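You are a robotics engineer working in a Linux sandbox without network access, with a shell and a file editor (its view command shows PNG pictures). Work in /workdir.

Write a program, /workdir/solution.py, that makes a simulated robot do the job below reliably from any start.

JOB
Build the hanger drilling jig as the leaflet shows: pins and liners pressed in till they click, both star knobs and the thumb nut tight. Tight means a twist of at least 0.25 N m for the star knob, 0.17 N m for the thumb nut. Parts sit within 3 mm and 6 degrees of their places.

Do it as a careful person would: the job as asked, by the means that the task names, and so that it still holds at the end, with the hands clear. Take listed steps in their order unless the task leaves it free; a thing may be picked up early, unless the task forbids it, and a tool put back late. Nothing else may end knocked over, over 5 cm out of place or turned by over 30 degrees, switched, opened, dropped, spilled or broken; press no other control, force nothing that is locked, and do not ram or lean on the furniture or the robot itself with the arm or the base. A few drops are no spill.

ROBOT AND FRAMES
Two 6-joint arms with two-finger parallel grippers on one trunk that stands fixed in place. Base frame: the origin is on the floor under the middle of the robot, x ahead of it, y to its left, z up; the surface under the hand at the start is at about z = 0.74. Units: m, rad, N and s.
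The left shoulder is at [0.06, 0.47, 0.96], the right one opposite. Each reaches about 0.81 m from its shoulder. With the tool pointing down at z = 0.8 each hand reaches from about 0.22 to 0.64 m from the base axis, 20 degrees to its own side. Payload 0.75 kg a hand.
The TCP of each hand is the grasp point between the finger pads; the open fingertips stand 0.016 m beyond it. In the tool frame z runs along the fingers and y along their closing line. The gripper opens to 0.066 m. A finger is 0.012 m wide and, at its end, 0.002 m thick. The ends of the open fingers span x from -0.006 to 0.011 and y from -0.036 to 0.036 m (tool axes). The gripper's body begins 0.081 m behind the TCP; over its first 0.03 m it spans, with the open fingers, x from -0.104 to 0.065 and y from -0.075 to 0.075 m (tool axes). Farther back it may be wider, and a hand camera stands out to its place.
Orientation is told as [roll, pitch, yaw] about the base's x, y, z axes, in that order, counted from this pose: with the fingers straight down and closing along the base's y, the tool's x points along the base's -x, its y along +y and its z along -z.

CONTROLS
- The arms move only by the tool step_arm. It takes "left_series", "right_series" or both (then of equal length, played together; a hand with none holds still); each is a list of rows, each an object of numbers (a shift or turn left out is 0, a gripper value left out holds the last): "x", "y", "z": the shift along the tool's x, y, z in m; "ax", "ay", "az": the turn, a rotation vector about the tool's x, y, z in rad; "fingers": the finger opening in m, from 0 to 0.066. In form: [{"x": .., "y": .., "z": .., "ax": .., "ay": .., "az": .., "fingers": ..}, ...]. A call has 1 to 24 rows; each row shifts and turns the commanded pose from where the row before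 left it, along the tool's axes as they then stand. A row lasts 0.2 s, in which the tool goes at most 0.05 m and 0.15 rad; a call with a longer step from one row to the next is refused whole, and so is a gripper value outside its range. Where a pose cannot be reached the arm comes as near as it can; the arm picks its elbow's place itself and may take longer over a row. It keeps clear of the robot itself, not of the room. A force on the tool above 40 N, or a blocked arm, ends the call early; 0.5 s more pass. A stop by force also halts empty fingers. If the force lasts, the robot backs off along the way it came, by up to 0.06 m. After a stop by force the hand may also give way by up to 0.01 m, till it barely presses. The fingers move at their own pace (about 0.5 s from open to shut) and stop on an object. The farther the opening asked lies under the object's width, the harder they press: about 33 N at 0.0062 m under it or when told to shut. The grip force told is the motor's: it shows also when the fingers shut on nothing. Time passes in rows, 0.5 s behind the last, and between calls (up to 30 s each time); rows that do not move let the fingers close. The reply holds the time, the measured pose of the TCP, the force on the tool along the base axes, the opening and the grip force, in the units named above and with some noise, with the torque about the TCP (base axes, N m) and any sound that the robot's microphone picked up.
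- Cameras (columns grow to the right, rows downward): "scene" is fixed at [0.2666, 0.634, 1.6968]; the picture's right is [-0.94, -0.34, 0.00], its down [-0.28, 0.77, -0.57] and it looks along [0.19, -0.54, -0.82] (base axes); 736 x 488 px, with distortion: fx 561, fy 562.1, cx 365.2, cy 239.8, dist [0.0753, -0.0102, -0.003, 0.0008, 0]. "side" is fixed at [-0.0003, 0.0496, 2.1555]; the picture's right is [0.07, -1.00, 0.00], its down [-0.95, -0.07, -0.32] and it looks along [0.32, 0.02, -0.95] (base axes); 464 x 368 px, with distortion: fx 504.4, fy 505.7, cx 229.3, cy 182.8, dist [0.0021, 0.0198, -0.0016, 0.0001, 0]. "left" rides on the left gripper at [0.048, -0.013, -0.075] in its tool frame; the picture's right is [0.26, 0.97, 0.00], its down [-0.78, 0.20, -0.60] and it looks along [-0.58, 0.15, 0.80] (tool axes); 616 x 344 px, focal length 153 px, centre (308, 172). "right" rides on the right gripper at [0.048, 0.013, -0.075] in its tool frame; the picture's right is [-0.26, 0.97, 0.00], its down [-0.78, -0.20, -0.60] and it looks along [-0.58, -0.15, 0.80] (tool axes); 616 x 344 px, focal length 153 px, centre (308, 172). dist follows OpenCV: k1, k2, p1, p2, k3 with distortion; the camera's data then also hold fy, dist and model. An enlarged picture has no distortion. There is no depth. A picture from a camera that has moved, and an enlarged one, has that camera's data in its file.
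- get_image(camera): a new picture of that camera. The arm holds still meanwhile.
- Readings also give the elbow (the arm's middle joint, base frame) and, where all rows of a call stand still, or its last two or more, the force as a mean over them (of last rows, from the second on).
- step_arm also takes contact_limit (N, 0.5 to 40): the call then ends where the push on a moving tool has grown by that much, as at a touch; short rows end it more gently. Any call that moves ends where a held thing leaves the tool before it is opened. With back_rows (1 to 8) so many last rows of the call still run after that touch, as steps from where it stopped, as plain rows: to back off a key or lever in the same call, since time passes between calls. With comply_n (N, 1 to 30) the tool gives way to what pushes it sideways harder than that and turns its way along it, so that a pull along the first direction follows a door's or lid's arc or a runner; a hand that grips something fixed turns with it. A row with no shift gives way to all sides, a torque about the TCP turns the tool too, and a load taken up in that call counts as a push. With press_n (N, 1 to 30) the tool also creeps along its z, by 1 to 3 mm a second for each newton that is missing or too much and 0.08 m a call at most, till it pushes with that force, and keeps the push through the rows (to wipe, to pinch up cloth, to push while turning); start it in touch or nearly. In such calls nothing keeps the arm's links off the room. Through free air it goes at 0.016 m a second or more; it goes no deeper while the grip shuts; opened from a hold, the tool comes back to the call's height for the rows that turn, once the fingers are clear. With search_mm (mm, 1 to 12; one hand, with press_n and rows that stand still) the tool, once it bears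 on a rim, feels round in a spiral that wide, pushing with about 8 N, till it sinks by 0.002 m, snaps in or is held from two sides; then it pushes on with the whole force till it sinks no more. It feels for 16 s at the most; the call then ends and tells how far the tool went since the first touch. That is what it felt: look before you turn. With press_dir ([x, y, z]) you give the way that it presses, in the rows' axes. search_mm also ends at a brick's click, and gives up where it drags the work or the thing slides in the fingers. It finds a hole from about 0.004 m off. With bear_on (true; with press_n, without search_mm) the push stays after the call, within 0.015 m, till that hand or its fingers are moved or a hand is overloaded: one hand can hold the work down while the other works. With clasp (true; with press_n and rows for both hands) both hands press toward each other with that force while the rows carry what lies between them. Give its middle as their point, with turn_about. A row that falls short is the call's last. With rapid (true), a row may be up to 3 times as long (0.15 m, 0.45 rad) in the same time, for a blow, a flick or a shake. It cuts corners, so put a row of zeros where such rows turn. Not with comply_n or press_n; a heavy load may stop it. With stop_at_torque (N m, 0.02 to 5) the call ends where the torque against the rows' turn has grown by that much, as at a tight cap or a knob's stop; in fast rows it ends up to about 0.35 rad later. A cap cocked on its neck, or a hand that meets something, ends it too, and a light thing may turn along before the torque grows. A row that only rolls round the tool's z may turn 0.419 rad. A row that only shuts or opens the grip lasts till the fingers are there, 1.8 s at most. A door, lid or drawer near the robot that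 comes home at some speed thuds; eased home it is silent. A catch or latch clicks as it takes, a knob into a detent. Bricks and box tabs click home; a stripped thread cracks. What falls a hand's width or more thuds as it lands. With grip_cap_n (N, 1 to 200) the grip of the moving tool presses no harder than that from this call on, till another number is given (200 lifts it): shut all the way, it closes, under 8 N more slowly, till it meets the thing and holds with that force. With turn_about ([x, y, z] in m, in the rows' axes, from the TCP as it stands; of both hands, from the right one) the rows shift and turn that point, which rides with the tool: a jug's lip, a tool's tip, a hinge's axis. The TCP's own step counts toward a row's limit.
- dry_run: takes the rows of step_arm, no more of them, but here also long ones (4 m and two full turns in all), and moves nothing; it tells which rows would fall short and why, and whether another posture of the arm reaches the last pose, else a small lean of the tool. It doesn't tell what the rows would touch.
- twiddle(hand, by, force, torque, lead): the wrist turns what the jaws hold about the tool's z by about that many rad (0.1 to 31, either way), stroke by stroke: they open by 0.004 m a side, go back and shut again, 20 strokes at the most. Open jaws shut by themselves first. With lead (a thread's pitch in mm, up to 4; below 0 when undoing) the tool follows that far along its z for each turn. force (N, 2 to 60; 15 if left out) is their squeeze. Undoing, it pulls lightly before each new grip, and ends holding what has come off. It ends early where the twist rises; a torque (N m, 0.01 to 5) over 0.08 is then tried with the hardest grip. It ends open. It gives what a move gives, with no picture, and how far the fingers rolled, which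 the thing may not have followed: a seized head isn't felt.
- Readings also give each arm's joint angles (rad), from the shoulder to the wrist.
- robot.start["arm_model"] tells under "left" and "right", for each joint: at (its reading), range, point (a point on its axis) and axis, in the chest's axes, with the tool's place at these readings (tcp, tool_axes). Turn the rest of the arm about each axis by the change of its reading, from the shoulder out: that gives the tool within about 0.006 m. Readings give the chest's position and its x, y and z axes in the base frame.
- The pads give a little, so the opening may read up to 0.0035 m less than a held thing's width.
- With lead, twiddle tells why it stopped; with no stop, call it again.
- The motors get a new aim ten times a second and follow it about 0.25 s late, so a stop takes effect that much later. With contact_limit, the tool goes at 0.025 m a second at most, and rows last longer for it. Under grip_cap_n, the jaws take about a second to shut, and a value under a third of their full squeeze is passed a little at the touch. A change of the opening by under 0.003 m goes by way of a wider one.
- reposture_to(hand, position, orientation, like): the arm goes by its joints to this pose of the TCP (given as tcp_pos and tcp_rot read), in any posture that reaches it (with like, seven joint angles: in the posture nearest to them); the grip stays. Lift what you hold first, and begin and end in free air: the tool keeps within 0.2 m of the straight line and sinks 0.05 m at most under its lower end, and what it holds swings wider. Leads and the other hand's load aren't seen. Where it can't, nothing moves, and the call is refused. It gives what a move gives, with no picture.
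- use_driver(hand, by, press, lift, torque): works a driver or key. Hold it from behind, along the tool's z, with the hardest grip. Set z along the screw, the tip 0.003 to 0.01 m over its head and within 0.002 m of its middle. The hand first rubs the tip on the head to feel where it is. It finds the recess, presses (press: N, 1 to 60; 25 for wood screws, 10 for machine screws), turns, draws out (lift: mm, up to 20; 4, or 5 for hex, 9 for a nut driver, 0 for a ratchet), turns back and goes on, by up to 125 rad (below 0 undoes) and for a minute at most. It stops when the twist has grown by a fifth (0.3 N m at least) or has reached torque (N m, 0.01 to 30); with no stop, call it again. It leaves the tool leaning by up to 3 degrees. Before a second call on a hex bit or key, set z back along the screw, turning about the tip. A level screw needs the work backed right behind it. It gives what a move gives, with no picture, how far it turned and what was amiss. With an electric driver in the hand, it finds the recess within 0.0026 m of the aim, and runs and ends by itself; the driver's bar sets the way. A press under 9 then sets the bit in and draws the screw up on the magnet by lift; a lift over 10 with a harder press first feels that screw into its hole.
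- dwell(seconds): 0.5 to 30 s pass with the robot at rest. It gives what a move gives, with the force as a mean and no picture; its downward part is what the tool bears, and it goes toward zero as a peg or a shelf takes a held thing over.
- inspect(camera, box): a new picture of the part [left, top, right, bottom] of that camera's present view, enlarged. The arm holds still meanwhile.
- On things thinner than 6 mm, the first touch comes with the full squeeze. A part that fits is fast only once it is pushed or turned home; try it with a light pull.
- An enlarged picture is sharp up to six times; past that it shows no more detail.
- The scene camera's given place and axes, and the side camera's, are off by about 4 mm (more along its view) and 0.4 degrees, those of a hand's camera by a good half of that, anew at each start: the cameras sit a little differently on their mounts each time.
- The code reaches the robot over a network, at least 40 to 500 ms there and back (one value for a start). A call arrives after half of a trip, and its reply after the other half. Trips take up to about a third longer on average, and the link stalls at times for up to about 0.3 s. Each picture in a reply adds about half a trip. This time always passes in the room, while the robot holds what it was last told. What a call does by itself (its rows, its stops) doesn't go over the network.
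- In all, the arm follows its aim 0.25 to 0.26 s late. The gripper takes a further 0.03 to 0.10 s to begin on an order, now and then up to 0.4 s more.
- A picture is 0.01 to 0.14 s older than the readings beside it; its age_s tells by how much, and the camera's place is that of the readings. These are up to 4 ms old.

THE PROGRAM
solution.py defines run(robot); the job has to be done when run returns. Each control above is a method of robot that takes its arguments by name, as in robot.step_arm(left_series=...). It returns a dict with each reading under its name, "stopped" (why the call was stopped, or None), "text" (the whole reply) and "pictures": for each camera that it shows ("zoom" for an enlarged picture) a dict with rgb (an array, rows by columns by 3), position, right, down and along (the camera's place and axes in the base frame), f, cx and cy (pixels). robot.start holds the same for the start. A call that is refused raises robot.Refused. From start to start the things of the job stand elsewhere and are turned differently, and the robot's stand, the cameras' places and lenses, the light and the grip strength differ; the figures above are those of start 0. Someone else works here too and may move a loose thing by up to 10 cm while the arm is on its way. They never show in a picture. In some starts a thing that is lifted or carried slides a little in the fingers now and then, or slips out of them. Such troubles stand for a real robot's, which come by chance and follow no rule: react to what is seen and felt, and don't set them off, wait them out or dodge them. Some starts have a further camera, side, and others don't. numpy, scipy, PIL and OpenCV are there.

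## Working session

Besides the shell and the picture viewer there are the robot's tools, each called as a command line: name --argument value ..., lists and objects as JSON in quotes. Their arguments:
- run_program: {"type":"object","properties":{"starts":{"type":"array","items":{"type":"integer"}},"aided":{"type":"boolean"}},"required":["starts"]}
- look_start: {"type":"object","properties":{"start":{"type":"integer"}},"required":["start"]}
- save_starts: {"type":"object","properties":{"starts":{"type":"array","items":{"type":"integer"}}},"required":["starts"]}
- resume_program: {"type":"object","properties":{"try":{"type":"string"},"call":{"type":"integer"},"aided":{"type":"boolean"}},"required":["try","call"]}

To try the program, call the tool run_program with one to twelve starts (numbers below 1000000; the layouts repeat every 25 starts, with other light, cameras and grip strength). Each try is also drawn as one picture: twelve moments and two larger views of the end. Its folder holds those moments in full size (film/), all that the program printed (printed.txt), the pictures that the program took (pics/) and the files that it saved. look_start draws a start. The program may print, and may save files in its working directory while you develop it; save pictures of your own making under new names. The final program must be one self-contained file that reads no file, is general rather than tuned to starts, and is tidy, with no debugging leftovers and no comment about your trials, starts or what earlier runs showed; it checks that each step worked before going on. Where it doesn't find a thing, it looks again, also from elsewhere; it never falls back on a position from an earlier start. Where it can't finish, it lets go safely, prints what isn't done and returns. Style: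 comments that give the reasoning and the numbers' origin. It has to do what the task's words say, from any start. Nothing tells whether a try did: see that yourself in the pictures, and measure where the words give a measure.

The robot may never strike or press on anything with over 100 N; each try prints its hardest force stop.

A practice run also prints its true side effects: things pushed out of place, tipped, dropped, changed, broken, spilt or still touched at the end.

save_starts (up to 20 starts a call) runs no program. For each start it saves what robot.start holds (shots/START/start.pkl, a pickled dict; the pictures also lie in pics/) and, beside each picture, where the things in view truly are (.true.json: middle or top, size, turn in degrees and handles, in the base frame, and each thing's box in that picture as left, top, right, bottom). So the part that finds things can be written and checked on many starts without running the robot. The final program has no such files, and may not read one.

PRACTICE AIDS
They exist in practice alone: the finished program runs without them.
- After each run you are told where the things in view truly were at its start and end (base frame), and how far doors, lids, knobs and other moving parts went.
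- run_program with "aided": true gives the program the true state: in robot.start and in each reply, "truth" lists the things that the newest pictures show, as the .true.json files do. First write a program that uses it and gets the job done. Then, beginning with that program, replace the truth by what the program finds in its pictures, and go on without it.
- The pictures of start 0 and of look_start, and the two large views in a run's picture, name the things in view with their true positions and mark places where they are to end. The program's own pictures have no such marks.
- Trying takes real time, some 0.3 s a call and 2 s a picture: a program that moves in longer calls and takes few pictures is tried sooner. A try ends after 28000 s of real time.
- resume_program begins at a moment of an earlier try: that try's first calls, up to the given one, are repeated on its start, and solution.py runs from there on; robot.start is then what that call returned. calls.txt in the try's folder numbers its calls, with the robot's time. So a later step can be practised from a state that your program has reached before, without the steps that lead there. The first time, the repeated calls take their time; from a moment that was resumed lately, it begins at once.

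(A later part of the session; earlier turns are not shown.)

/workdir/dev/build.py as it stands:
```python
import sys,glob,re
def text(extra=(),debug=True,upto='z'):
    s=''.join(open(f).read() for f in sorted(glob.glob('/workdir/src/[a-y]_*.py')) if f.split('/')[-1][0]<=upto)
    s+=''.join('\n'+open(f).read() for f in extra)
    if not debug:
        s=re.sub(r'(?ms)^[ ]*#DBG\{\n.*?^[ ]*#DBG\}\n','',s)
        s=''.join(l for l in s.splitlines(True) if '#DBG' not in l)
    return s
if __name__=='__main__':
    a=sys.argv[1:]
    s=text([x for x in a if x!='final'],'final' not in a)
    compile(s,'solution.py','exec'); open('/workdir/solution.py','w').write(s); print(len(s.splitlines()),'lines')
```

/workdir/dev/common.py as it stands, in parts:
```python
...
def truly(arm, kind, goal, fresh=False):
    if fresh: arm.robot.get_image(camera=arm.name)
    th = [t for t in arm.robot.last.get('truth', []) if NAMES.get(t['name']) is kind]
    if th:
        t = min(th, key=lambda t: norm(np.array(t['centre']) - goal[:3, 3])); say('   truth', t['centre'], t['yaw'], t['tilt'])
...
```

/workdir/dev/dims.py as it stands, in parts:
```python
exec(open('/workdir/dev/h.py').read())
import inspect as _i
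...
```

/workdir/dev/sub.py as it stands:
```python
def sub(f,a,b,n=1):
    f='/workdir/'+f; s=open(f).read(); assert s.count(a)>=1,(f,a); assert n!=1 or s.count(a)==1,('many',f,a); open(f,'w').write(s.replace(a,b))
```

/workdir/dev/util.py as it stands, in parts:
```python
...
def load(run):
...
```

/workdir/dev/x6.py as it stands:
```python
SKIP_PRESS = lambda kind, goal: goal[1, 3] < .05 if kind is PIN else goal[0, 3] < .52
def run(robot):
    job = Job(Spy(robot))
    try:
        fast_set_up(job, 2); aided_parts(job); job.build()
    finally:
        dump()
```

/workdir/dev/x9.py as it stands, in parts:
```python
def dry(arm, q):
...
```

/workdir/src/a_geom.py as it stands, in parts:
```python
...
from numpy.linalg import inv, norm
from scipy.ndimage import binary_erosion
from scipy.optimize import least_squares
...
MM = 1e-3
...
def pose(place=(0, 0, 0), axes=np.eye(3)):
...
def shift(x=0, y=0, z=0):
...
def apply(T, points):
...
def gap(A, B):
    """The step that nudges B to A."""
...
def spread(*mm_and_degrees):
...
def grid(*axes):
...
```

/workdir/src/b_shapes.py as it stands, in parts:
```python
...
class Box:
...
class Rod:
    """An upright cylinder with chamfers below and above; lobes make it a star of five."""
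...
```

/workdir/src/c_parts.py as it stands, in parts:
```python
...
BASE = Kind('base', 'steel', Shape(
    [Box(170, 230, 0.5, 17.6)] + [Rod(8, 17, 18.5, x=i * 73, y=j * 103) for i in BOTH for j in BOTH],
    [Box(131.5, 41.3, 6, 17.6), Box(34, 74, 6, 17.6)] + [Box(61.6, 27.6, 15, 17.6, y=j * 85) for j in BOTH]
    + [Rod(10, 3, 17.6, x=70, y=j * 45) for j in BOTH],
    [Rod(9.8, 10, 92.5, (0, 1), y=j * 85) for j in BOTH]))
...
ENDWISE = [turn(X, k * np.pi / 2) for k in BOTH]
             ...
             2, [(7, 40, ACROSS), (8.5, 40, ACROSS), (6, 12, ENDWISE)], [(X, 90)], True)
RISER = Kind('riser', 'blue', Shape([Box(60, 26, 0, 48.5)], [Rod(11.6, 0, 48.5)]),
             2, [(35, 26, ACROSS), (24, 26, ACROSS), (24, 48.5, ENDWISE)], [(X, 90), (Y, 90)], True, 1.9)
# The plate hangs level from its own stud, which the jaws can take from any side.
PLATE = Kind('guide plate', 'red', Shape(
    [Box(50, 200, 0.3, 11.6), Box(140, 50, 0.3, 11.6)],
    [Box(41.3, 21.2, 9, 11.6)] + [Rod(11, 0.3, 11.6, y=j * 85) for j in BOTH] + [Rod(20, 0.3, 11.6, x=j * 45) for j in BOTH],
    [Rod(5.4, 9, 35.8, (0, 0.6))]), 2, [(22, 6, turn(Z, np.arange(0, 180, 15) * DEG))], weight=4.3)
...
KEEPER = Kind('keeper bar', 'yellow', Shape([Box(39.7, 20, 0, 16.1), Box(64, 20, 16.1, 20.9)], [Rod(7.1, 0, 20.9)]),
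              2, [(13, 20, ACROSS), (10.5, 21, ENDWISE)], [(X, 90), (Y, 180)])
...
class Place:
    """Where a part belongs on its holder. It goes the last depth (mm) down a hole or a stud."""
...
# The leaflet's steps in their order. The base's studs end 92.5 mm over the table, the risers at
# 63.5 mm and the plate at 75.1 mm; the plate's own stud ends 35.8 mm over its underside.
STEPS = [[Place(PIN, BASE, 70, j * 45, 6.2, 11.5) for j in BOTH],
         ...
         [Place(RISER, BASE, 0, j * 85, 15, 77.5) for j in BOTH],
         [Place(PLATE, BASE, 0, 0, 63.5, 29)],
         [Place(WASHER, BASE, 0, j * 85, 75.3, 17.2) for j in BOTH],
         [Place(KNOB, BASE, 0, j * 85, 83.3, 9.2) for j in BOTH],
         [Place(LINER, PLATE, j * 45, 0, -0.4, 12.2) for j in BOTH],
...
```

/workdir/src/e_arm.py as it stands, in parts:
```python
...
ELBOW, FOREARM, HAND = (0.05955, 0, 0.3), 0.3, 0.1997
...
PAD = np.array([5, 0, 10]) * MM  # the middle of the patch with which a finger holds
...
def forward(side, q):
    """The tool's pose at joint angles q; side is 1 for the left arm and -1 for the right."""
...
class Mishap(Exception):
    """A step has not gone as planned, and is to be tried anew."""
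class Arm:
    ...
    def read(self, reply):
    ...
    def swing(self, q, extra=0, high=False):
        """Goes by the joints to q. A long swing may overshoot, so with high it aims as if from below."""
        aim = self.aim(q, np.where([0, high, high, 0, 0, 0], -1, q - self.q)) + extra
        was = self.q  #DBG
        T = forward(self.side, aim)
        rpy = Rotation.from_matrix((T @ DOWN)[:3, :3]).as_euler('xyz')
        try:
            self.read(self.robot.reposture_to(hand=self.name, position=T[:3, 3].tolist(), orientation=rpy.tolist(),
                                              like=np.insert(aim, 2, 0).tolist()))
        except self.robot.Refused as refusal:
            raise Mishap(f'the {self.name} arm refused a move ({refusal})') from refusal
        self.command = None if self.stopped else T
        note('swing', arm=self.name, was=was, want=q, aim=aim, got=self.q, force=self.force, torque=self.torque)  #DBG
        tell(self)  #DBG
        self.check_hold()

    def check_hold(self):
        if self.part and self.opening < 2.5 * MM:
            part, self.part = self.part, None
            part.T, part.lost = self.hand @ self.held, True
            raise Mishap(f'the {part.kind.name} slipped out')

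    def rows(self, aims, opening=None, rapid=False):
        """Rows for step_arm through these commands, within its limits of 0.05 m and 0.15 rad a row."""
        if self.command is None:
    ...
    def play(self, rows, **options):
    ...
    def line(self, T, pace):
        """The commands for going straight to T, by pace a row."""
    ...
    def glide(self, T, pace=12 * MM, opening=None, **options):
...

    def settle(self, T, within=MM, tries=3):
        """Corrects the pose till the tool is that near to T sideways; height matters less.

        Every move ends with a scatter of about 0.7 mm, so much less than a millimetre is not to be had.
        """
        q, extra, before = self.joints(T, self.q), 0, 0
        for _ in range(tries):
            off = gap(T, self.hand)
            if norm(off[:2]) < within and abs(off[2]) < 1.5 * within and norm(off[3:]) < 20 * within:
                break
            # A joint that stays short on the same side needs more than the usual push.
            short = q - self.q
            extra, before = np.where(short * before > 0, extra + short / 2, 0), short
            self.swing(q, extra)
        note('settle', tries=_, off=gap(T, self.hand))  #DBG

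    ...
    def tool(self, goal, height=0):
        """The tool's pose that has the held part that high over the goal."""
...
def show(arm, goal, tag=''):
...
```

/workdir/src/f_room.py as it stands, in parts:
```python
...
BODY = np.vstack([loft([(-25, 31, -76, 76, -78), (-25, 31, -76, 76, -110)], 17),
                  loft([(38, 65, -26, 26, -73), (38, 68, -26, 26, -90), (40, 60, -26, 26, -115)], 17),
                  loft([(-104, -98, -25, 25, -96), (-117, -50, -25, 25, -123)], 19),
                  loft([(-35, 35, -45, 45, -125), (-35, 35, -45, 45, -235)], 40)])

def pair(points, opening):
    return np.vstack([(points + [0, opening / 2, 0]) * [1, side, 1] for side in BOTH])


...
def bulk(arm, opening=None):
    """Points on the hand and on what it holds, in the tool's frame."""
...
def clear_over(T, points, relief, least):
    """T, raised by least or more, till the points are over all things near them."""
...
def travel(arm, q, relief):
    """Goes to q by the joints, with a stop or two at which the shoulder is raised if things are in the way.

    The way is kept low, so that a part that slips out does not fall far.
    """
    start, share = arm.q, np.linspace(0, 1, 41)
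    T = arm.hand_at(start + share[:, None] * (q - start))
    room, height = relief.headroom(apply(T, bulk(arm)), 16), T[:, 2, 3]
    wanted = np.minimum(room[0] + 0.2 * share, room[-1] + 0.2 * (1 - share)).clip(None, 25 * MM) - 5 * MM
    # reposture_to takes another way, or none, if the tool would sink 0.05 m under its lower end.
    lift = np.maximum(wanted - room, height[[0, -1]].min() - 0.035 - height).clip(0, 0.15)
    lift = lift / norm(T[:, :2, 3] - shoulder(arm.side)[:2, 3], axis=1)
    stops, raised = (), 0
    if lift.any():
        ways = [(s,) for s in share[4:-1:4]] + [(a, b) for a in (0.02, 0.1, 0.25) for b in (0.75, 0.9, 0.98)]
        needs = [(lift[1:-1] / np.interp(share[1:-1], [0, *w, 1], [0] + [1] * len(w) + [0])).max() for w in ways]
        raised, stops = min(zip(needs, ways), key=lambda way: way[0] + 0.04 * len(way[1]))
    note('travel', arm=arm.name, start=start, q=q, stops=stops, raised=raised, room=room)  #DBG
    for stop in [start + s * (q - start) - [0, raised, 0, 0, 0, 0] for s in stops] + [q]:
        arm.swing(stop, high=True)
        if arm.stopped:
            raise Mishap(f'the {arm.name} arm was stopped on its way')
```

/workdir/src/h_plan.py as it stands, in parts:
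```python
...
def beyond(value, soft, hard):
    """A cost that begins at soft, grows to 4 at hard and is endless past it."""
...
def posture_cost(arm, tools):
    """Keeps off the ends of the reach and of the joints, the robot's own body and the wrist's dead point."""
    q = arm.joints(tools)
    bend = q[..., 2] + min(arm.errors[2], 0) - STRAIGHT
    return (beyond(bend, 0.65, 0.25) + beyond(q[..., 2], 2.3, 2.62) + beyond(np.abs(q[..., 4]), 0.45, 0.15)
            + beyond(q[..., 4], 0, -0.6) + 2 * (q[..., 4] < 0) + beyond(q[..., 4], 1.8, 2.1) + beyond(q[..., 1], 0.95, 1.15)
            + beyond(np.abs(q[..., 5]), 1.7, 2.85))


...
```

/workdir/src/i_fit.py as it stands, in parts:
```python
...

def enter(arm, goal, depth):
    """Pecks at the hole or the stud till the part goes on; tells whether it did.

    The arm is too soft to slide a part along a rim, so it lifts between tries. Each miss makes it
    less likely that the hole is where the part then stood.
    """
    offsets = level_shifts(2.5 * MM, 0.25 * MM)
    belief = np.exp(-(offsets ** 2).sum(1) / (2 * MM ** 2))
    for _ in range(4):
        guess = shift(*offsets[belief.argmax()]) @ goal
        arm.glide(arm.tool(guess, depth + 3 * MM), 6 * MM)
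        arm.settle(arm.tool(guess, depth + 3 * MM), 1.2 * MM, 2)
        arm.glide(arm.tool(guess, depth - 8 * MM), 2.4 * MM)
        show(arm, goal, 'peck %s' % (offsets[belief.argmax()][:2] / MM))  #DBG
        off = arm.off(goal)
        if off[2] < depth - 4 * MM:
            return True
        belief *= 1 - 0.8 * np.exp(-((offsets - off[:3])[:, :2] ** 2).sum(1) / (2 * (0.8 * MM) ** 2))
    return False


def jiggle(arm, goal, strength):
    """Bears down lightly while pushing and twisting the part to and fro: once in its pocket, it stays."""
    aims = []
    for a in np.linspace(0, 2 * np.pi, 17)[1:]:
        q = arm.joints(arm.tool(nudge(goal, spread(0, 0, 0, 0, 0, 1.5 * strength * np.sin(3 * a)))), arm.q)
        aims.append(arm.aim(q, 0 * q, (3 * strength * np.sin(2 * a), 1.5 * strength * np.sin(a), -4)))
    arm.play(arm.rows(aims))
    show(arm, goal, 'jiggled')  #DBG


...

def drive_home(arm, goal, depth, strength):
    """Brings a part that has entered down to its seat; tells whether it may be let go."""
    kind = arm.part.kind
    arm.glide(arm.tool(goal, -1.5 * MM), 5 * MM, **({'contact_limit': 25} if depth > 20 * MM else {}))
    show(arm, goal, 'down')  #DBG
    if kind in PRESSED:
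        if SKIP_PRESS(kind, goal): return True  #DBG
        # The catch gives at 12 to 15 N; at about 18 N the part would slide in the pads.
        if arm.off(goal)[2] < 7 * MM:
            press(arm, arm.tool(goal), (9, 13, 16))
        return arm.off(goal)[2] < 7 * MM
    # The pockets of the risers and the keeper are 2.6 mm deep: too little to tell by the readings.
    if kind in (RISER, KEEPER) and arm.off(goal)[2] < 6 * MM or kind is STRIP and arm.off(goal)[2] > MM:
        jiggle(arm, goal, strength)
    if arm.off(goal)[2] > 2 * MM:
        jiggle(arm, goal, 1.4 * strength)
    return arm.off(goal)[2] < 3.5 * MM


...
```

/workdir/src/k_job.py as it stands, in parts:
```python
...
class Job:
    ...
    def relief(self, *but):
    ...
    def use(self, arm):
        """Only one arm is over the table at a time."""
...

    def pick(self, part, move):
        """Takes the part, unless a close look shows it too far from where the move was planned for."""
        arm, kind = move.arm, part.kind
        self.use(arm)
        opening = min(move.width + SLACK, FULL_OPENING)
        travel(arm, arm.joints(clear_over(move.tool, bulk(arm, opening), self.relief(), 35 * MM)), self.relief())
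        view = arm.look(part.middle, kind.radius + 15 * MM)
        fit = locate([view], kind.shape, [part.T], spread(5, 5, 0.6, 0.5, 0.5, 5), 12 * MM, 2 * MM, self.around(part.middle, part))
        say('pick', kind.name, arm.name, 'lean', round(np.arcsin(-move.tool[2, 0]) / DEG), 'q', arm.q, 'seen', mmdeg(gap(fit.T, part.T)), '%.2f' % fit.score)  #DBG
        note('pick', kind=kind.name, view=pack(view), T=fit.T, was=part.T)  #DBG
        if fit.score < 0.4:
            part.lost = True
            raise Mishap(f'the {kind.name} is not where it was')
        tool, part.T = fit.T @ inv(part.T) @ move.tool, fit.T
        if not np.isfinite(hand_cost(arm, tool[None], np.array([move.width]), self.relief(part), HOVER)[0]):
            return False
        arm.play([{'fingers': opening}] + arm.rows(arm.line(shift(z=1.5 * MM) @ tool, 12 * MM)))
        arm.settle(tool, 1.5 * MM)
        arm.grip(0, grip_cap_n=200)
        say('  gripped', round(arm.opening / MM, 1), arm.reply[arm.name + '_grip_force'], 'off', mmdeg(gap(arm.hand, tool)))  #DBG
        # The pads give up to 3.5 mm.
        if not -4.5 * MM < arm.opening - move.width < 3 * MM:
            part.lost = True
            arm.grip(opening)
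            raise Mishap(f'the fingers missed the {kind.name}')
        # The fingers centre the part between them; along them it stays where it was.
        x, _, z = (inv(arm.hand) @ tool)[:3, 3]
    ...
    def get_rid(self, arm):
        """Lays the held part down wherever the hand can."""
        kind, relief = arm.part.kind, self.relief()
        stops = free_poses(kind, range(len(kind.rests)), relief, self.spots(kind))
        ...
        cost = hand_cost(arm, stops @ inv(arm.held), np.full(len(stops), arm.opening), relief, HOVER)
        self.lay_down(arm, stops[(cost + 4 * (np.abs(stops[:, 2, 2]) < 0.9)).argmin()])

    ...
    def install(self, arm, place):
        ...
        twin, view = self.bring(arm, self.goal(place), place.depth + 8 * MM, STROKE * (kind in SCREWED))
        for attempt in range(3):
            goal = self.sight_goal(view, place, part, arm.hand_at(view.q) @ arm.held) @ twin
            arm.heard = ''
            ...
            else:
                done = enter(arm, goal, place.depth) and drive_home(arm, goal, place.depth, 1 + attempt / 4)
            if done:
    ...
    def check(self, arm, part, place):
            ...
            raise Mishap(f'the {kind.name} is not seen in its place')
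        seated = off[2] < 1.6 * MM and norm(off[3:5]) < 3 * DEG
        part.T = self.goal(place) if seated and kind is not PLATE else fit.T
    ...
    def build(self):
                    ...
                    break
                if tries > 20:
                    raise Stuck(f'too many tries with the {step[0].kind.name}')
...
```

```bash
cd /workdir; cat > /tmp/a.py <<'E'
exec(open('/workdir/dev/h.py').read())
import re
from collections import Counter
D=pickle.load(open('runs/025_start2/dry.pkl','rb'))
print(Counter(re.sub(r'[-\d.]+','#',t)[:110] for q,T,t in D))
import matplotlib; matplotlib.use('Agg')
E
python3 /tmp/a.py; cat > /tmp/a.py <<'E'
exec(open('/workdir/dev/h.py').read())
D=pickle.load(open('runs/025_start2/dry.pkl','rb'))
im=np.full((700,1400,3),255,np.uint8)
for q,T,t in D:
    F=forward(1,q); w=F[:3,3]-HAND*F[:3,2]
    c=(255,0,0) if 'body' in t else (0,0,255) if 'short' in t else (0,160,0)
    cv2.circle(im,(int(700-(w[1]+.1)*900),int(650-w[0]*1300)),4,c,-1)
    cv2.circle(im,(int(720+np.hypot(w[0],w[1])*1000),int(650-(w[2]-.8)*2000)),4,c,-1)
    if 'body' in t: print(q,w,F[:3,3],t[60:130])
Image=__import__('PIL.Image').Image; Image.fromarray(im).save('pics/a.png')
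E
python3 /tmp/a.py
```

```text
Counter({'every row is in reach': 223, "left hand would fall short: row # (row #: the arm would meet the robot's body; short by # m and # rad; no clea": 18, 'left hand would fall short: row # (row #: joint # at its end (# is at the shoulder); short by # m and # rad; a': 16, "left hand would fall short: row # (row #: the arm can't take that pose from this posture; short by # m and # r": 2, "left hand would fall short: row # (row #: the arm would meet the robot's body; short by # m and # rad; another": 1})
[ 1.39  0.54  1.99  1.36 -0.57 -0.89] [0.13 0.1  0.94] [0.25 0.   0.82]  the robot's body; short by 0.021 m and 0.087 rad; no clear posture re
[ 1.05  0.41  2.38 -0.95  0.63 -0.64] [0.2  0.23 0.93] [0.28 0.29 0.76]  the robot's body; short by 0.043 m and 0.297 rad; no clear posture re
[ 1.26  0.73  1.53 -0.17  0.5   0.26] [0.21 0.02 0.95] [ 0.24 -0.05  0.77]  the robot's body; short by 0.054 m and 0.052 rad; no clear posture re
[ 1.31  0.64  1.64 -0.68  0.33  0.91] [0.18 0.03 0.97] [ 0.25 -0.06  0.81]  the robot's body; short by 0.02 m and 0.035 rad; no clear posture rea
[ 1.14  0.5   2.05 -0.46  1.03  2.65] [0.21 0.14 0.95] [0.25 0.24 0.77]  the robot's body; short by 0.011 m and 0.122 rad; no clear posture re
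[-1.02  0.2   2.48  0.66  0.87 -2.67] [0.19 0.68 0.97] [0.25 0.59 0.8 ]  the robot's body; short by 0.109 m and 0.105 rad; no clear posture re
[-0.99  0.17  2.54  0.67  0.73  0.55] [0.19 0.67 0.97] [0.24 0.59 0.79]  the robot's body; short by 0.129 m and 0.82 rad; no clear posture rea
[ 1.24  0.34  2.24 -1.27  0.68 -0.92] [0.16 0.17 0.97] [0.29 0.16 0.82]  the robot's body; short by 0.009 m and 0.157 rad; no clear posture re
[ 1.25  0.44  2.25 -1.31  0.43 -0.99] [0.16 0.17 0.93] [0.25 0.14 0.76]  the robot's body; short by 0.034 m and 0.471 rad; no clear posture re
[ 1.31  0.86  1.32 -0.93  0.42 -1.92] [ 0.19 -0.03  0.94] [ 0.29 -0.13  0.8 ]  the robot's body; short by 0.067 m and 0.663 rad; no clear posture re
[ 1.27  0.57  2.12 -0.89  1.05  2.64] [0.16 0.14 0.91] [0.27 0.24 0.77]  the robot's body; short by 0.014 m and 0.122 rad; no clear posture re
[ 1.25  0.63  1.69 -0.52  1.14 -0.78] [0.2  0.05 0.96] [0.27 0.12 0.79]  the robot's body; short by 0.012 m and 0.105 rad; no clear posture re
[ 1.01  0.34  2.51 -1.13  0.58 -0.58] [0.19 0.26 0.94] [0.28 0.31 0.76]  the robot's body; short by 0.042 m and 0.279 rad; no clear posture re
[ 1.3   0.4   2.32 -1.45  0.69  2.47] [0.14 0.19 0.94] [0.27 0.17 0.79]  the robot's body; short by 0.024 m and 0.157 rad; no clear posture re
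[ 1.29  0.96  1.   -0.44  1.39 -1.  ] [ 0.21 -0.07  0.97] [ 0.28 -0.01  0.79]  the robot's body; short by 0.006 m and 0.052 rad; no clear posture re
[ 1.1   0.27  2.49 -1.45  0.67 -0.64] [0.17 0.25 0.96] [0.3  0.27 0.8 ]  the robot's body; short by 0.024 m and 0.262 rad; no clear posture re
[ 0.89  0.28  2.61 -0.9   0.98  2.84] [0.2  0.3  0.94] [0.25 0.44 0.81]  the robot's body; short by 0.025 m and 0.157 rad; no clear posture re
[ 1.37  0.65  1.82 -0.88  0.84 -1.  ] [0.14 0.06 0.93] [0.26 0.07 0.77]  the robot's body; short by 0.038 m and 0.436 rad; no clear posture re
[ 1.26  0.98  1.12 -0.8   0.69 -1.83] [ 0.23 -0.05  0.93] [ 0.34 -0.1   0.77]  the robot's body; short by 0.06 m and 0.541 rad; another posture of tTraceback (most recent call last):
  File "/tmp/a.py", line 6, in <module>
    import matplotlib; matplotlib.use('Agg')
    ^^^^^^^^^^^^^^^^^
ModuleNotFoundError: No module named 'matplotlib'
```

```bash
cd /workdir; cat > /tmp/a.py <<'E'
exec(open('/workdir/dev/h.py').read())
D=pickle.load(open('runs/025_start2/dry.pkl','rb'))
rows=[]
for q,T,t in D:
    if 'short' in t and 'body' not in t: continue
    F=forward(1,q); P=apply(F,BODY); w=F[:3,3]-HAND*F[:3,2]
    rows.append(('body' in t, P[:,0].min(), P[P[:,0].argmin()], np.hypot(P[:,0],P[:,1]).min(), np.hypot(P[:,0]-.06,P[:,1]-.47).min(), w, q, F[:3,0]))
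rows.sort(key=lambda r:r[1])
np.set_printoptions(precision=3)
for r in rows[:60]: print(int(r[0]),r[2],'%.3f %.3f'%(r[3],r[4]),r[5],r[6].round(1))
print([i for i,r in enumerate(rows) if r[0]])
from collections import Counter
for q,T,t in D:
    if 'short' in t and 'body' not in t: print(q.round(1),t[35:75])
E
python3 /tmp/a.py
```

```text
1 [0.061 0.096 0.932] 0.110 0.312 [0.127 0.097 0.941] [ 1.4  0.5  2.   1.4 -0.6 -0.9]
0 [0.074 0.02  0.994] 0.076 0.370 [0.137 0.042 0.99 ] [ 1.4  0.5  1.7 -1.   0.7  1.7]
0 [0.077 0.004 0.982] 0.077 0.353 [0.144 0.006 0.981] [ 1.4  0.7  1.5 -0.6  1.4 -0.7]
0 [0.081 0.003 0.982] 0.081 0.415 [ 0.142 -0.022  0.978] [ 1.4  0.7  1.4 -0.7  1.3  2.1]
1 [0.082 0.148 0.941] 0.170 0.235 [0.137 0.187 0.939] [ 1.3  0.4  2.3 -1.5  0.7  2.5]
1 [0.089 0.082 0.8  ] 0.100 0.345 [0.143 0.062 0.93 ] [ 1.4  0.6  1.8 -0.9  0.8 -1. ]
0 [0.09  0.124 0.98 ] 0.125 0.315 [0.155 0.107 0.984] [ 1.3  0.4  2.   1.5 -0.3 -1.3]
0 [0.091 0.161 0.997] 0.168 0.239 [0.157 0.153 0.989] [ 1.3  0.3  2.2 -0.7  1.  -0.7]
1 [0.092 0.17  0.809] 0.177 0.248 [0.159 0.174 0.934] [ 1.2  0.4  2.3 -1.3  0.4 -1. ]
0 [ 0.092 -0.084  0.88 ] 0.121 0.511 [ 0.154 -0.104  1.006] [ 1.4  1.   0.7 -0.5  1.3 -1.6]
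1 [0.096 0.147 0.909] 0.167 0.242 [0.163 0.143 0.91 ] [ 1.3  0.6  2.1 -0.9  1.1  2.6]
0 [0.1   0.015 0.92 ] 0.101 0.383 [0.165 0.032 0.925] [ 1.3  0.7  1.7 -1.4  0.6  2. ]
0 [0.101 0.096 0.975] 0.139 0.300 [0.164 0.119 0.975] [ 1.3  0.4  2.  -1.4  0.6  2.1]
0 [ 0.101 -0.074  0.952] 0.124 0.472 [ 0.166 -0.057  0.955] [ 1.4  0.9  1.2 -1.   0.8  1.5]
1 [0.108 0.131 0.973] 0.170 0.256 [0.162 0.171 0.969] [ 1.2  0.3  2.2 -1.3  0.7 -0.9]
0 [ 0.109 -0.06   0.899] 0.114 0.461 [ 0.191 -0.041  1.014] [ 1.3  0.8  1.2 -0.4  1.1 -1.7]
1 [0.113 0.047 0.976] 0.123 0.395 [0.178 0.031 0.969] [ 1.3  0.6  1.6 -0.7  0.3  0.9]
0 [0.116 0.068 0.918] 0.134 0.333 [0.179 0.089 0.922] [ 1.3  0.6  1.9 -1.6  0.6  2.2]
0 [0.119 0.162 0.999] 0.200 0.250 [0.183 0.178 0.994] [ 1.2  0.3  2.2 -1.4  0.4  1.9]
1 [0.12  0.288 0.96 ] 0.237 0.191 [0.174 0.249 0.956] [ 1.1  0.3  2.5 -1.4  0.7 -0.6]
1 [0.121 0.256 0.812] 0.258 0.170 [0.19  0.264 0.937] [ 1.   0.3  2.5 -1.1  0.6 -0.6]
1 [ 0.125 -0.018  0.939] 0.126 0.449 [ 0.191 -0.026  0.939] [ 1.3  0.9  1.3 -0.9  0.4 -1.9]
1 [0.125 0.684 0.987] 0.584 0.141 [0.189 0.667 0.973] [-1.   0.2  2.5  0.7  0.7  0.5]
1 [0.13  0.214 0.808] 0.234 0.200 [0.199 0.231 0.931] [ 1.   0.4  2.4 -0.9  0.6 -0.6]
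1 [0.13  0.707 0.983] 0.594 0.149 [0.192 0.684 0.973] [-1.   0.2  2.5  0.7  0.9 -2.7]
0 [0.133 0.137 1.012] 0.162 0.294 [0.197 0.125 0.996] [ 1.2  0.4  2.  -0.4  0.3 -2.6]
1 [0.134 0.045 0.975] 0.141 0.339 [0.199 0.049 0.963] [ 1.3  0.6  1.7 -0.5  1.1 -0.8]
1 [0.134 0.275 0.94 ] 0.306 0.113 [0.195 0.302 0.941] [ 0.9  0.3  2.6 -0.9  1.   2.8]
0 [0.136 0.214 0.967] 0.225 0.237 [0.203 0.211 0.969] [ 1.1  0.3  2.3  0.9 -0.3 -0.7]
0 [0.136 0.201 0.948] 0.204 0.275 [0.235 0.179 1.047] [ 1.   0.2  2.1 -0.2  0.8 -1.9]
0 [0.137 0.113 1.   ] 0.167 0.334 [0.194 0.085 0.978] [ 1.2  0.5  1.9 -0.4  0.8  1.9]
0 [ 0.14  -0.062  0.959] 0.149 0.453 [ 0.196 -0.025  0.965] [ 1.3  0.8  1.3 -1.1  0.9  1.8]
0 [0.141 0.364 0.918] 0.357 0.133 [0.255 0.391 0.997] [ 0.4  0.   2.6 -0.   0.5 -2.3]
0 [0.141 0.077 0.91 ] 0.161 0.292 [0.225 0.129 1.012] [ 1.1  0.4  2.  -0.3  0.9 -1. ]
1 [ 0.142 -0.02   0.855] 0.143 0.427 [0.205 0.016 0.953] [ 1.3  0.7  1.5 -0.2  0.5  0.3]
0 [0.142 0.296 1.021] 0.300 0.161 [0.207 0.309 1.013] [ 0.8 -0.   2.6 -1.5  0.2  1.8]
0 [0.145 0.012 1.01 ] 0.145 0.402 [0.211 0.001 1.004] [ 1.3  0.7  1.4 -0.7  1.3  2.1]
1 [ 0.147 -0.095  0.849] 0.161 0.457 [ 0.214 -0.066  0.971] [ 1.3  1.   1.  -0.4  1.4 -1. ]
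0 [0.148 0.228 1.014] 0.251 0.220 [0.214 0.236 1.007] [ 1.   0.1  2.4 -1.4  0.2 -1.4]
0 [0.148 0.216 0.92 ] 0.229 0.186 [0.213 0.245 1.017] [1.  0.1 2.4 0.1 0.3 2.7]
0 [0.148 0.155 0.948] 0.212 0.252 [0.242 0.2   1.044] [ 1.   0.2  2.2 -0.2  0.8 -1.3]
0 [0.149 0.221 0.988] 0.267 0.194 [0.207 0.254 0.99 ] [ 1.   0.2  2.4  1.5 -0.5 -0.9]
1 [0.15  0.187 0.852] 0.189 0.251 [0.213 0.139 0.945] [ 1.1  0.5  2.  -0.5  1.   2.6]
0 [0.154 0.272 0.878] 0.264 0.170 [0.221 0.295 0.974] [0.8 0.2 2.5 1.3 0.2 1.2]
0 [ 0.155 -0.062  1.001] 0.167 0.462 [ 0.213 -0.033  0.986] [ 1.3  0.8  1.2 -0.5  0.9  1.3]
0 [0.157 0.058 0.865] 0.167 0.389 [0.231 0.04  0.984] [ 1.2  0.6  1.6 -0.5  0.6 -2.1]
0 [0.158 0.209 0.94 ] 0.231 0.257 [0.221 0.187 0.937] [ 1.1  0.5  2.2 -1.2  0.8  2.4]
0 [ 0.159 -0.02   0.881] 0.160 0.379 [0.251 0.055 0.96 ] [ 1.1  0.7  1.6 -0.   0.8 -1.1]
0 [0.159 0.292 0.973] 0.333 0.124 [0.219 0.322 0.967] [ 0.7  0.2  2.6 -0.9  0.9 -0.5]
0 [0.16  0.262 0.999] 0.282 0.210 [0.226 0.266 0.994] [ 0.9  0.1  2.4  1.3 -0.2 -1.2]
0 [ 0.16  -0.116  0.943] 0.179 0.514 [ 0.237 -0.075  1.026] [ 1.3  1.   0.8  0.1  1.1 -0.5]
0 [0.16  0.058 1.015] 0.169 0.415 [0.222 0.033 1.008] [ 1.2  0.6  1.6 -0.2  0.4  0.3]
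0 [0.16  0.167 0.98 ] 0.232 0.225 [0.225 0.184 0.975] [ 1.   0.4  2.2 -0.7  1.1  2.5]
0 [ 0.161 -0.015  0.928] 0.161 0.461 [ 0.243 -0.041  1.041] [ 1.2  0.8  1.1 -0.3  1.  -2.4]
1 [ 0.162 -0.063  0.932] 0.174 0.475 [ 0.226 -0.046  0.928] [ 1.3  1.   1.1 -0.8  0.7 -1.8]
0 [0.163 0.466 0.973] 0.369 0.103 [0.242 0.376 1.049] [ 0.5 -0.2  2.6 -0.1  0.8  2.6]
0 [0.163 0.381 0.923] 0.347 0.120 [0.231 0.337 1.012] [ 0.7 -0.   2.6 -0.6  1.  -0.7]
0 [0.163 0.049 0.873] 0.170 0.378 [0.242 0.047 0.965] [ 1.2  0.7  1.6 -0.   0.8  2.3]
0 [0.163 0.151 0.986] 0.222 0.278 [0.227 0.17  0.98 ] [ 1.1  0.4  2.1 -1.4  0.4  1.8]
0 [ 0.164 -0.033  0.967] 0.167 0.418 [ 0.228 -0.021  0.949] [ 1.2  0.9  1.3 -0.3  1.2  2.4]
[0, 4, 5, 8, 10, 14, 16, 19, 20, 21, 22, 23, 24, 26, 27, 34, 37, 42, 54]
[-0.2  0.3  2.2 -0.1  0.7  2.6] row 1: joint 6 at its end (1 is at the s
[ 0.  -0.   2.6  0.1  0.4  2.7] row 1: joint 6 at its end (1 is at the s
[-0.7  0.5  2.3  1.1  0.7  0.5] row 1: joint 6 at its end (1 is at the s
[ 0.4 -0.1  2.6 -0.1  0.7  2.8] row 1: joint 6 at its end (1 is at the s
[0.3 0.3 2.4 0.2 0.2 2.7] row 1: joint 6 at its end (1 is at the s
[-0.6 -0.   2.5  0.9  0.5  1.4] row 1: joint 6 at its end (1 is at the s
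[0.2 0.3 2.2 0.1 0.3 2.7] row 1: joint 6 at its end (1 is at the s
[-0.   0.1  2.6  1.1  0.3  1.4] row 1: joint 6 at its end (1 is at the s
[-0.1  0.2  2.5 -0.8 -0.2 -2.7] row 1: the arm can't take that pose from
[ 1.3  1.1  0.7 -0.3  0.6 -2.8] row 1: joint 6 at its end (1 is at the s
[0.1 0.3 2.3 0.7 0.4 1.7] row 1: joint 6 at its end (1 is at the s
[ 1.   0.6  2.  -0.5 -0.5  0.2] row 1: the arm can't take that pose from
[-0.5  0.1  2.5 -0.   0.4  2.8] row 1: joint 6 at its end (1 is at the s
[ 0.2  0.1  2.3 -0.2  1.   2.8] row 1: joint 6 at its end (1 is at the s
[ 0.2  0.2  2.5 -0.8 -0.3 -2.7] row 1: joint 4 at its end (1 is at the s
[-0.2  0.1  2.5  0.8  0.4  1.4] row 1: joint 6 at its end (1 is at the s
[ 0.1  0.2  2.3 -0.2  0.9  2.8] row 1: joint 6 at its end (1 is at the s
[ 0.  -0.2  2.6  0.1  0.5  2.7] row 1: joint 6 at its end (1 is at the s
```

```bash
cd /workdir; cat > /tmp/a.py <<'E'
exec(open('/workdir/dev/h.py').read())
D=[(q,'body' in t) for q,T,t in pickle.load(open('runs/025_start2/dry.pkl','rb')) if 'body' in t or 'short' not in t]
P=np.array([apply(forward(1,q),BODY) for q,b in D]); y=np.array([b for q,b in D])
res=[]
for X0 in np.arange(.0,.26,.01):
  for Z0 in np.arange(.6,.92,.01):
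    d=np.hypot((P[...,0]-X0).clip(0),(P[...,2]-Z0).clip(0)).min(1)
    th=d[y].max(); res.append((((d<=th)&~y).sum(),X0,Z0,th))
print(sorted(res)[:8])
res=[]
for X0 in np.arange(.0,.26,.01):
  for Z0 in np.arange(.6,.92,.01):
    d=np.hypot((P[...,0]-X0).clip(0),(P[...,2]-Z0).clip(0)).min(1)
    for th in np.arange(0,.12,.005): res.append((((d<=th)&~y).sum()+((d>th)&y).sum(),X0,Z0,th))
print(np.array(sorted(res)[:8]).round(3).tolist())
_,X0,Z0,th=sorted(res)[0]
d=np.hypot((P[...,0]-X0).clip(0),(P[...,2]-Z0).clip(0)).min(1)
for i in np.flatnonzero((d<=th)!=y): print(y[i],d[i],D[i][0],forward(1,D[i][0])[:3,3])
E
python3 /tmp/a.py
```

```text
[(np.int64(2), np.float64(0.1), np.float64(0.7800000000000001), np.float64(0.08461472673182104)), (np.int64(2), np.float64(0.11), np.float64(0.7900000000000001), np.float64(0.07086806561701878)), (np.int64(2), np.float64(0.17), np.float64(0.8200000000000002), np.float64(0.013910721514351791)), (np.int64(3), np.float64(0.0), np.float64(0.68), np.float64(0.22479622891838616)), (np.int64(3), np.float64(0.0), np.float64(0.6900000000000001), np.float64(0.21727297990978994)), (np.int64(3), np.float64(0.0), np.float64(0.7000000000000001), np.float64(0.20995654565131447)), (np.int64(3), np.float64(0.0), np.float64(0.7100000000000001), np.float64(0.20286930355473942)), (np.int64(3), np.float64(0.0), np.float64(0.7200000000000001), np.float64(0.19603611296834447))]
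[[3.0, 0.07, 0.77, 0.115], [3.0, 0.08, 0.77, 0.105], [3.0, 0.09, 0.76, 0.105], [3.0, 0.1, 0.78, 0.085], [3.0, 0.11, 0.79, 0.07], [3.0, 0.12, 0.81, 0.05], [3.0, 0.13, 0.8, 0.05], [3.0, 0.13, 0.82, 0.035]]
False 0.08253918296438079 [ 1.39  0.66  1.55 -0.62  1.45 -0.74] [0.24 0.1  0.84]
False 0.09253602636957471 [ 1.27  0.31  2.17 -0.73  1.03 -0.74] [0.25 0.22 0.83]
False 0.10418403848313029 [ 1.41  1.03  0.74 -0.55  1.34 -1.56] [ 0.26 -0.1   0.83]
```

```bash
cd /workdir; python3 - <<'E'
exec(open('dev/sub.py').read())
sub('src/a_geom.py',"from scipy.ndimage import binary_erosion","from scipy.ndimage import binary_erosion, gaussian_filter")
sub('src/c_parts.py',"Box(60, 26, 0, 48.5)], [Rod(11.6, 0, 48.5)]","Box(60, 26, 0, 47.8)], [Rod(11.6, 0, 47.8)]")
sub('src/c_parts.py',"(24, 48.5, ENDWISE)","(24, 48, ENDWISE)")
sub('src/c_parts.py',"""# 63.5 mm and the plate at 75.1 mm;""","""# 63 mm and the plate at 75 mm;""")
sub('src/c_parts.py',"Place(PLATE, BASE, 0, 0, 63.5, 29)","Place(PLATE, BASE, 0, 0, 63, 29.5)")
sub('src/c_parts.py',"75.3, 17.2)","75, 17.5)")
sub('src/c_parts.py',"83.3, 9.2)","83, 9.5)")
sub('src/e_arm.py',"np.where([0, high, high, 0, 0, 0], -1, q - self.q)","np.where([0, high, 0, 0, 0, 0], -1, q - self.q)")
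sub('src/e_arm.py',"""        self.check_hold()

    def check_hold(self):
""","""        self.check()

    def check(self, touch_is_fine=False):
""")
sub('src/e_arm.py',"""            raise Mishap(f'the {part.kind.name} slipped out')
""","""            raise Mishap(f'the {part.kind.name} slipped out')
        if self.stopped and not (touch_is_fine and 'as much as was asked' in self.stopped):
            raise Mishap(f'the {self.name} arm was stopped ({self.stopped})')
""")
sub('src/e_arm.py',"""        if self.part and self.opening < 2.5 * MM:""","""        if self.part and (self.opening < 2.5 * MM or 'left the tool' in (self.stopped or '')):""")
sub('src/e_arm.py',"""                break
        self.check_hold()
""","""                break
        self.check('contact_limit' in options)
""")
sub('src/e_arm.py','''    def settle(self, T, within=MM, tries=3):
        """Corrects the pose till the tool is that near to T sideways; height matters less.
''','''    def lower(self, T):
        """Goes slowly down to T; tells whether nothing stopped it. Friction alone reads up to 15 N."""
        self.glide(T, 5 * MM, contact_limit=22)
        return not self.stopped

    def settle(self, T, within=MM, tries=3):
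        """Corrects the pose till the pads, or the held part's foot, are that near sideways; height matters less.
''')
sub('src/e_arm.py',"""        for _ in range(tries):
            off = gap(T, self.hand)
""","""        point = self.held if self.part else pose(PAD)
        for _ in range(tries):
            off = gap(T @ point, self.hand @ point)
""")
sub('src/f_room.py',"""        arm.swing(stop, high=True)
        if arm.stopped:
            raise Mishap(f'the {arm.name} arm was stopped on its way')
""","""        arm.swing(stop, high=True)
""")
sub('src/f_room.py',"""

def pair(""","""CORNERS = BODY[ConvexHull(BODY).vertices]


def pair(""")
sub('src/h_plan.py',"""    return (beyond(bend,""","""    # Found with dry_run: the robot keeps its hand 0.085 m off a box that ends at x = 0.1 and z = 0.78.
    body = norm((apply(forward(arm.side, q), CORNERS)[..., [X, Z]] - [0.1, 0.78]).clip(0), axis=-1).min(-1)
    return (beyond(-body, -0.11, -0.092) + beyond(bend,""")
s=open('src/i_fit.py').read()
i,j=s.index('def enter('),s.index('def jiggle(')
s=s[:i]+'''def next_guess(misses):
    """Where a hole most likely is, given the offsets at which the part has stood on its rim.

    It is mostly within 1 mm of where it is thought to be, and takes the part from about 1.2 mm off.
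    """
    steps = np.arange(-4, 4.1, 0.25) * MM
    offsets = grid(steps, steps)
    belief = sum(share * np.exp(-(offsets ** 2).sum(-1) / (2 * sigma ** 2)) / sigma ** 2
                 for share, sigma in ((0.7, 0.9 * MM), (0.3, 2 * MM)))
    for miss in misses:
        belief *= 1 - 0.7 * np.exp(-(norm(offsets - miss, axis=-1) / (1.3 * MM)) ** 4)
    return offsets.reshape(-1, 2)[gaussian_filter(belief, 3).argmax()]


def enter(arm, goal, depth, misses):
    """Pecks at the hole or the stud till the part goes on; tells whether it did.

    The arm is too soft to slide a part along a rim, so it lifts between tries.
    """
    for _ in range(4):
        guess = shift(*next_guess(misses)) @ goal
        arm.glide(arm.tool(guess, depth + 3 * MM), 6 * MM)
        arm.settle(arm.tool(guess, depth + 3 * MM), MM, 3)
        above = arm.off(goal)
        arm.glide(arm.tool(guess, depth - 8 * MM), 2.4 * MM)
        show(arm, goal, 'peck %s from %s' % (next_guess(misses) / MM, above[:3] / MM))  #DBG
        if arm.off(goal)[2] < depth - 4 * MM:
            return True
        truly(arm, arm.part.kind, goal, len(misses) < 6)  #DBG
        misses += [above[:2], (above + arm.off(goal))[:2] / 2]
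    return False


'''+s[j:]
open('src/i_fit.py','w').write(s)
sub('src/i_fit.py',"""    arm.glide(arm.tool(goal, -1.5 * MM), 5 * MM, **({'contact_limit': 25} if depth > 20 * MM else {}))
""","""    arm.lower(arm.tool(goal, -1.5 * MM))
""")
sub('src/i_fit.py',"def drive_home(arm, goal, depth, strength)","def drive_home(arm, goal, strength)")
sub('src/k_job.py',"enter(arm, goal, place.depth) and drive_home(arm, goal, place.depth, 1 + attempt / 4)","enter(arm, goal, place.depth, misses) and drive_home(arm, goal, 1 + attempt / 4)")
sub('src/k_job.py',"""        for attempt in range(3):
""","""        misses = []
        for attempt in range(3):
""")
sub('src/k_job.py',"""        arm.play([{'fingers': opening}] + arm.rows(arm.line(shift(z=1.5 * MM) @ tool, 12 * MM)))
        arm.settle(tool, 1.5 * MM)
""","""        self.close_in(arm, tool, opening)
""")
sub('src/k_job.py','''    def pick(self''','''    def close_in(self, arm, tool, opening):
        """Lines the open fingers up just over the part, and lowers them round it."""
        above = clear_over(tool, bulk(arm, opening), self.relief(), 10 * MM)
        arm.play([{'fingers': opening}] + arm.rows(arm.line(above, 12 * MM)))
        arm.settle(above, 2 * MM)
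        if not arm.lower(shift(z=MM) @ tool):
            raise Mishap('the fingers came down on something')
        arm.settle(tool, 1.5 * MM)

    def pick(self''')
sub('src/k_job.py',"spread(5, 5, 0.6, 0.5, 0.5, 5), 12","spread(5, 5, 0.4, 0.15, 0.15, 5), 12")
sub('src/k_job.py',"off[2] < 1.6 * MM and","off[2] < (1.5 if kind in (RISER, KEEPER) else 2.5) * MM and")
sub('src/k_job.py',"(cost + 4 * (np.abs(stops[:, 2, 2]) < 0.9)).argmin()","(cost + 4 * (np.abs(stops[:, 2, 2]) < 0.9) + 2 * self.dice.random(len(cost))).argmin()")
sub('dev/common.py',"""    if fresh: arm.robot.get_image(camera=arm.name)
""","""    if fresh: arm.robot.get_image(camera=arm.name)
    elif fresh is not None and not isinstance(fresh, int): return
""") if 0 else None
sub('src/i_fit.py',"        truly(arm, arm.part.kind, goal, len(misses) < 6)  #DBG\n","        if len(misses) < 6: truly(arm, arm.part.kind, goal, 1)  #DBG\n")
sub('src/k_job.py',"if tries > 20:","if tries > 10:")
E
sed -i 's/^SKIP_PRESS = .*/SKIP_PRESS = lambda kind, goal: kind is LINER and goal[0, 3] < .52/' dev/x6.py
python3 dev/build.py dev/fake.py dev/common.py dev/x6.py
```

```text
1532 lines
```

run_program --starts '[2]' --aided true

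```text
start 2: the program crashed; ended at 211 s after 172 calls; force stops 0; side effects: dj washer0 is still touched; picture: runs/026_start2/film.png
truly, at the start (base frame, m): backing strip middle [0.324, 0.209, 0.746], turned 70.0 degrees; guide plate middle [0.532, 0.259, 0.758], turned -15.0 degrees; riser block middle [0.297, 0.369, 0.764], turned -29.0 degrees; thick washer middle [0.324, -0.042, 0.744], turned 168.0 degrees; drill bushing middle [0.336, 0.109, 0.758], turned 138.0 degrees; riser block middle [0.32, 0.285, 0.764], turned -82.0 degrees; thick washer middle [0.317, -0.207, 0.744], turned -135.0 degrees; drill bushing middle [0.331, -0.272, 0.758], turned 37.0 degrees; keeper bar middle [0.398, -0.076, 0.751], turned -11.0 degrees; stop pin middle [0.382, 0.136, 0.76], turned 83.0 degrees; star knob middle [0.514, -0.273, 0.754], turned -38.0 degrees; brass liner middle [0.4, -0.178, 0.75], turned -135.0 degrees; stop pin middle [0.483, -0.071, 0.76], turned 0.0 degrees; star knob middle [0.317, 0.017, 0.754], turned 98.0 degrees; brass liner middle [0.371, 0.005, 0.75], turned -107.0 degrees; thumb nut middle [0.324, -0.131, 0.749], turned 83.0 degrees
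truly, at the end (base frame, m): backing strip middle [0.52, 0.07, 0.752], turned -90.0 degrees; guide plate middle [0.52, 0.071, 0.822], turned -90.0 degrees; riser block middle [0.52, 0.155, 0.779], turned -90.0 degrees; thick washer middle [0.325, -0.049, 0.928], turned 167.0 degrees; drill bushing middle [0.336, 0.109, 0.758], turned 138.0 degrees; riser block middle [0.52, -0.015, 0.779], turned 90.0 degrees; thick washer middle [0.317, -0.207, 0.744], turned -135.0 degrees; drill bushing middle [0.331, -0.272, 0.758], turned 37.0 degrees; keeper bar middle [0.398, -0.076, 0.751], turned -11.0 degrees; stop pin middle [0.591, 0.115, 0.766], turned 158.0 degrees; star knob middle [0.514, -0.273, 0.754], turned -38.0 degrees; brass liner middle [0.4, -0.178, 0.75], turned -135.0 degrees; stop pin middle [0.59, 0.025, 0.766], turned 14.0 degrees; star knob middle [0.317, 0.017, 0.754], turned 98.0 degrees; brass liner middle [0.371, 0.005, 0.75], turned -107.0 degrees; thumb nut middle [0.324, -0.131, 0.749], turned 83.0 degrees
.4 True [526.7  58.9 803. ]
 169.0 pick guide plate left lean 10 q [ 0.5  0.7  1.4 -0.2  0.9  1.1] seen [-0.   0.  -0.2 -0.  -0.1 -0.5] 0.75
 173.3   gripped 5.5 33.0 off [1.8 0.9 1.3 0.1 0.1 0.1]
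 174.5   place cost 0.2
 177.9   held [-1.  -0.   0.4  0.2  0.3  0.5] 0.80 421 or [-1.  -0.   0.3  0.1  0.2  0.5] 0.80 opening 5.5
 177.9   holder [ 0.1 -0.2 -0.   0.  -0.  -0.1] 0.90 121
 181.5     peck [0. 0.] from [-0.1 -0.3 32.8] [ 2.  -1.6 23.5 -0.4 -0.5 -0.1] F [ 4.1 -3.8  1.5] M [ 1.8  0.4 -0.6] w 5.5
 183.4     down [ 4.2 -3.9 18.4 -1.3 -1.4 -0. ] F [-10.1   9.2  12.4] M [0.2 0.1 0.1] w 5.5
 187.2     jiggled [-0.5 -0.1  0.1 -0.1  0.5 -0.3] F [-11.6  10.5  -2.4] M [ 0.3  0.9 -0.8] w 5.5
 189.0   holder [ 0.1  0.4  0.2 -0.1  0.1 -0. ] 0.80 338
 189.0   CHECK [-0.4  0.3  1.3 -0.7 -0.5  0. ] 0.77 608
 189.0    truth [0.52, 0.071, 0.822] -90.0 0
 189.0 move washer left cost 1.2 True [526.8 143.9 815. ]
 192.8 pick washer left lean 0 q [ 1.1  1.   0.8 -0.   1.3  1.9] seen [-1.7 -1.   0.1  0.  -0.  -0. ] 0.72
 198.6   gripped 23.7 33.3 off [-0.4  0.7 -1.1  0.   0.1 -0.1]
 199.8   place cost inf
Trying again: the washer sits badly in the fingers.
 200.9   place cost inf
Trying again: the washer sits badly in the fingers.
 202.1   place cost inf
Trying again: the washer sits badly in the fingers.
 203.2   place cost inf
Trying again: the washer sits badly in the fingers.
 204.2   place cost inf
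Trying again: the washer sits badly in the fingers.
 205.4   place cost inf
Trying again: the washer sits badly in the fingers.
 206.5   place cost inf
Trying again: the washer sits badly in the fingers.
 207.7   place cost inf
Trying again: the washer sits badly in the fingers.
 208.8   place cost inf
Trying again: the washer sits badly in the fingers.
 209.9   place cost inf
Trying again: the washer sits badly in the fingers.
 211.1   place cost inf
Trying again: the washer sits badly in the fingers.
 211.1 real seconds 393
Traceback (most recent call last):
  File "solution.py", line 1530, in run
    fast_set_up(job, 2); aided_parts(job); job.build()
                                           ~~~~~~~~~^^
  File "solution.py", line 1469, in build
    raise Stuck(f'too many tries with the {step[0].kind.name}')
<run_path>.Stuck: too many tries with the washer
```

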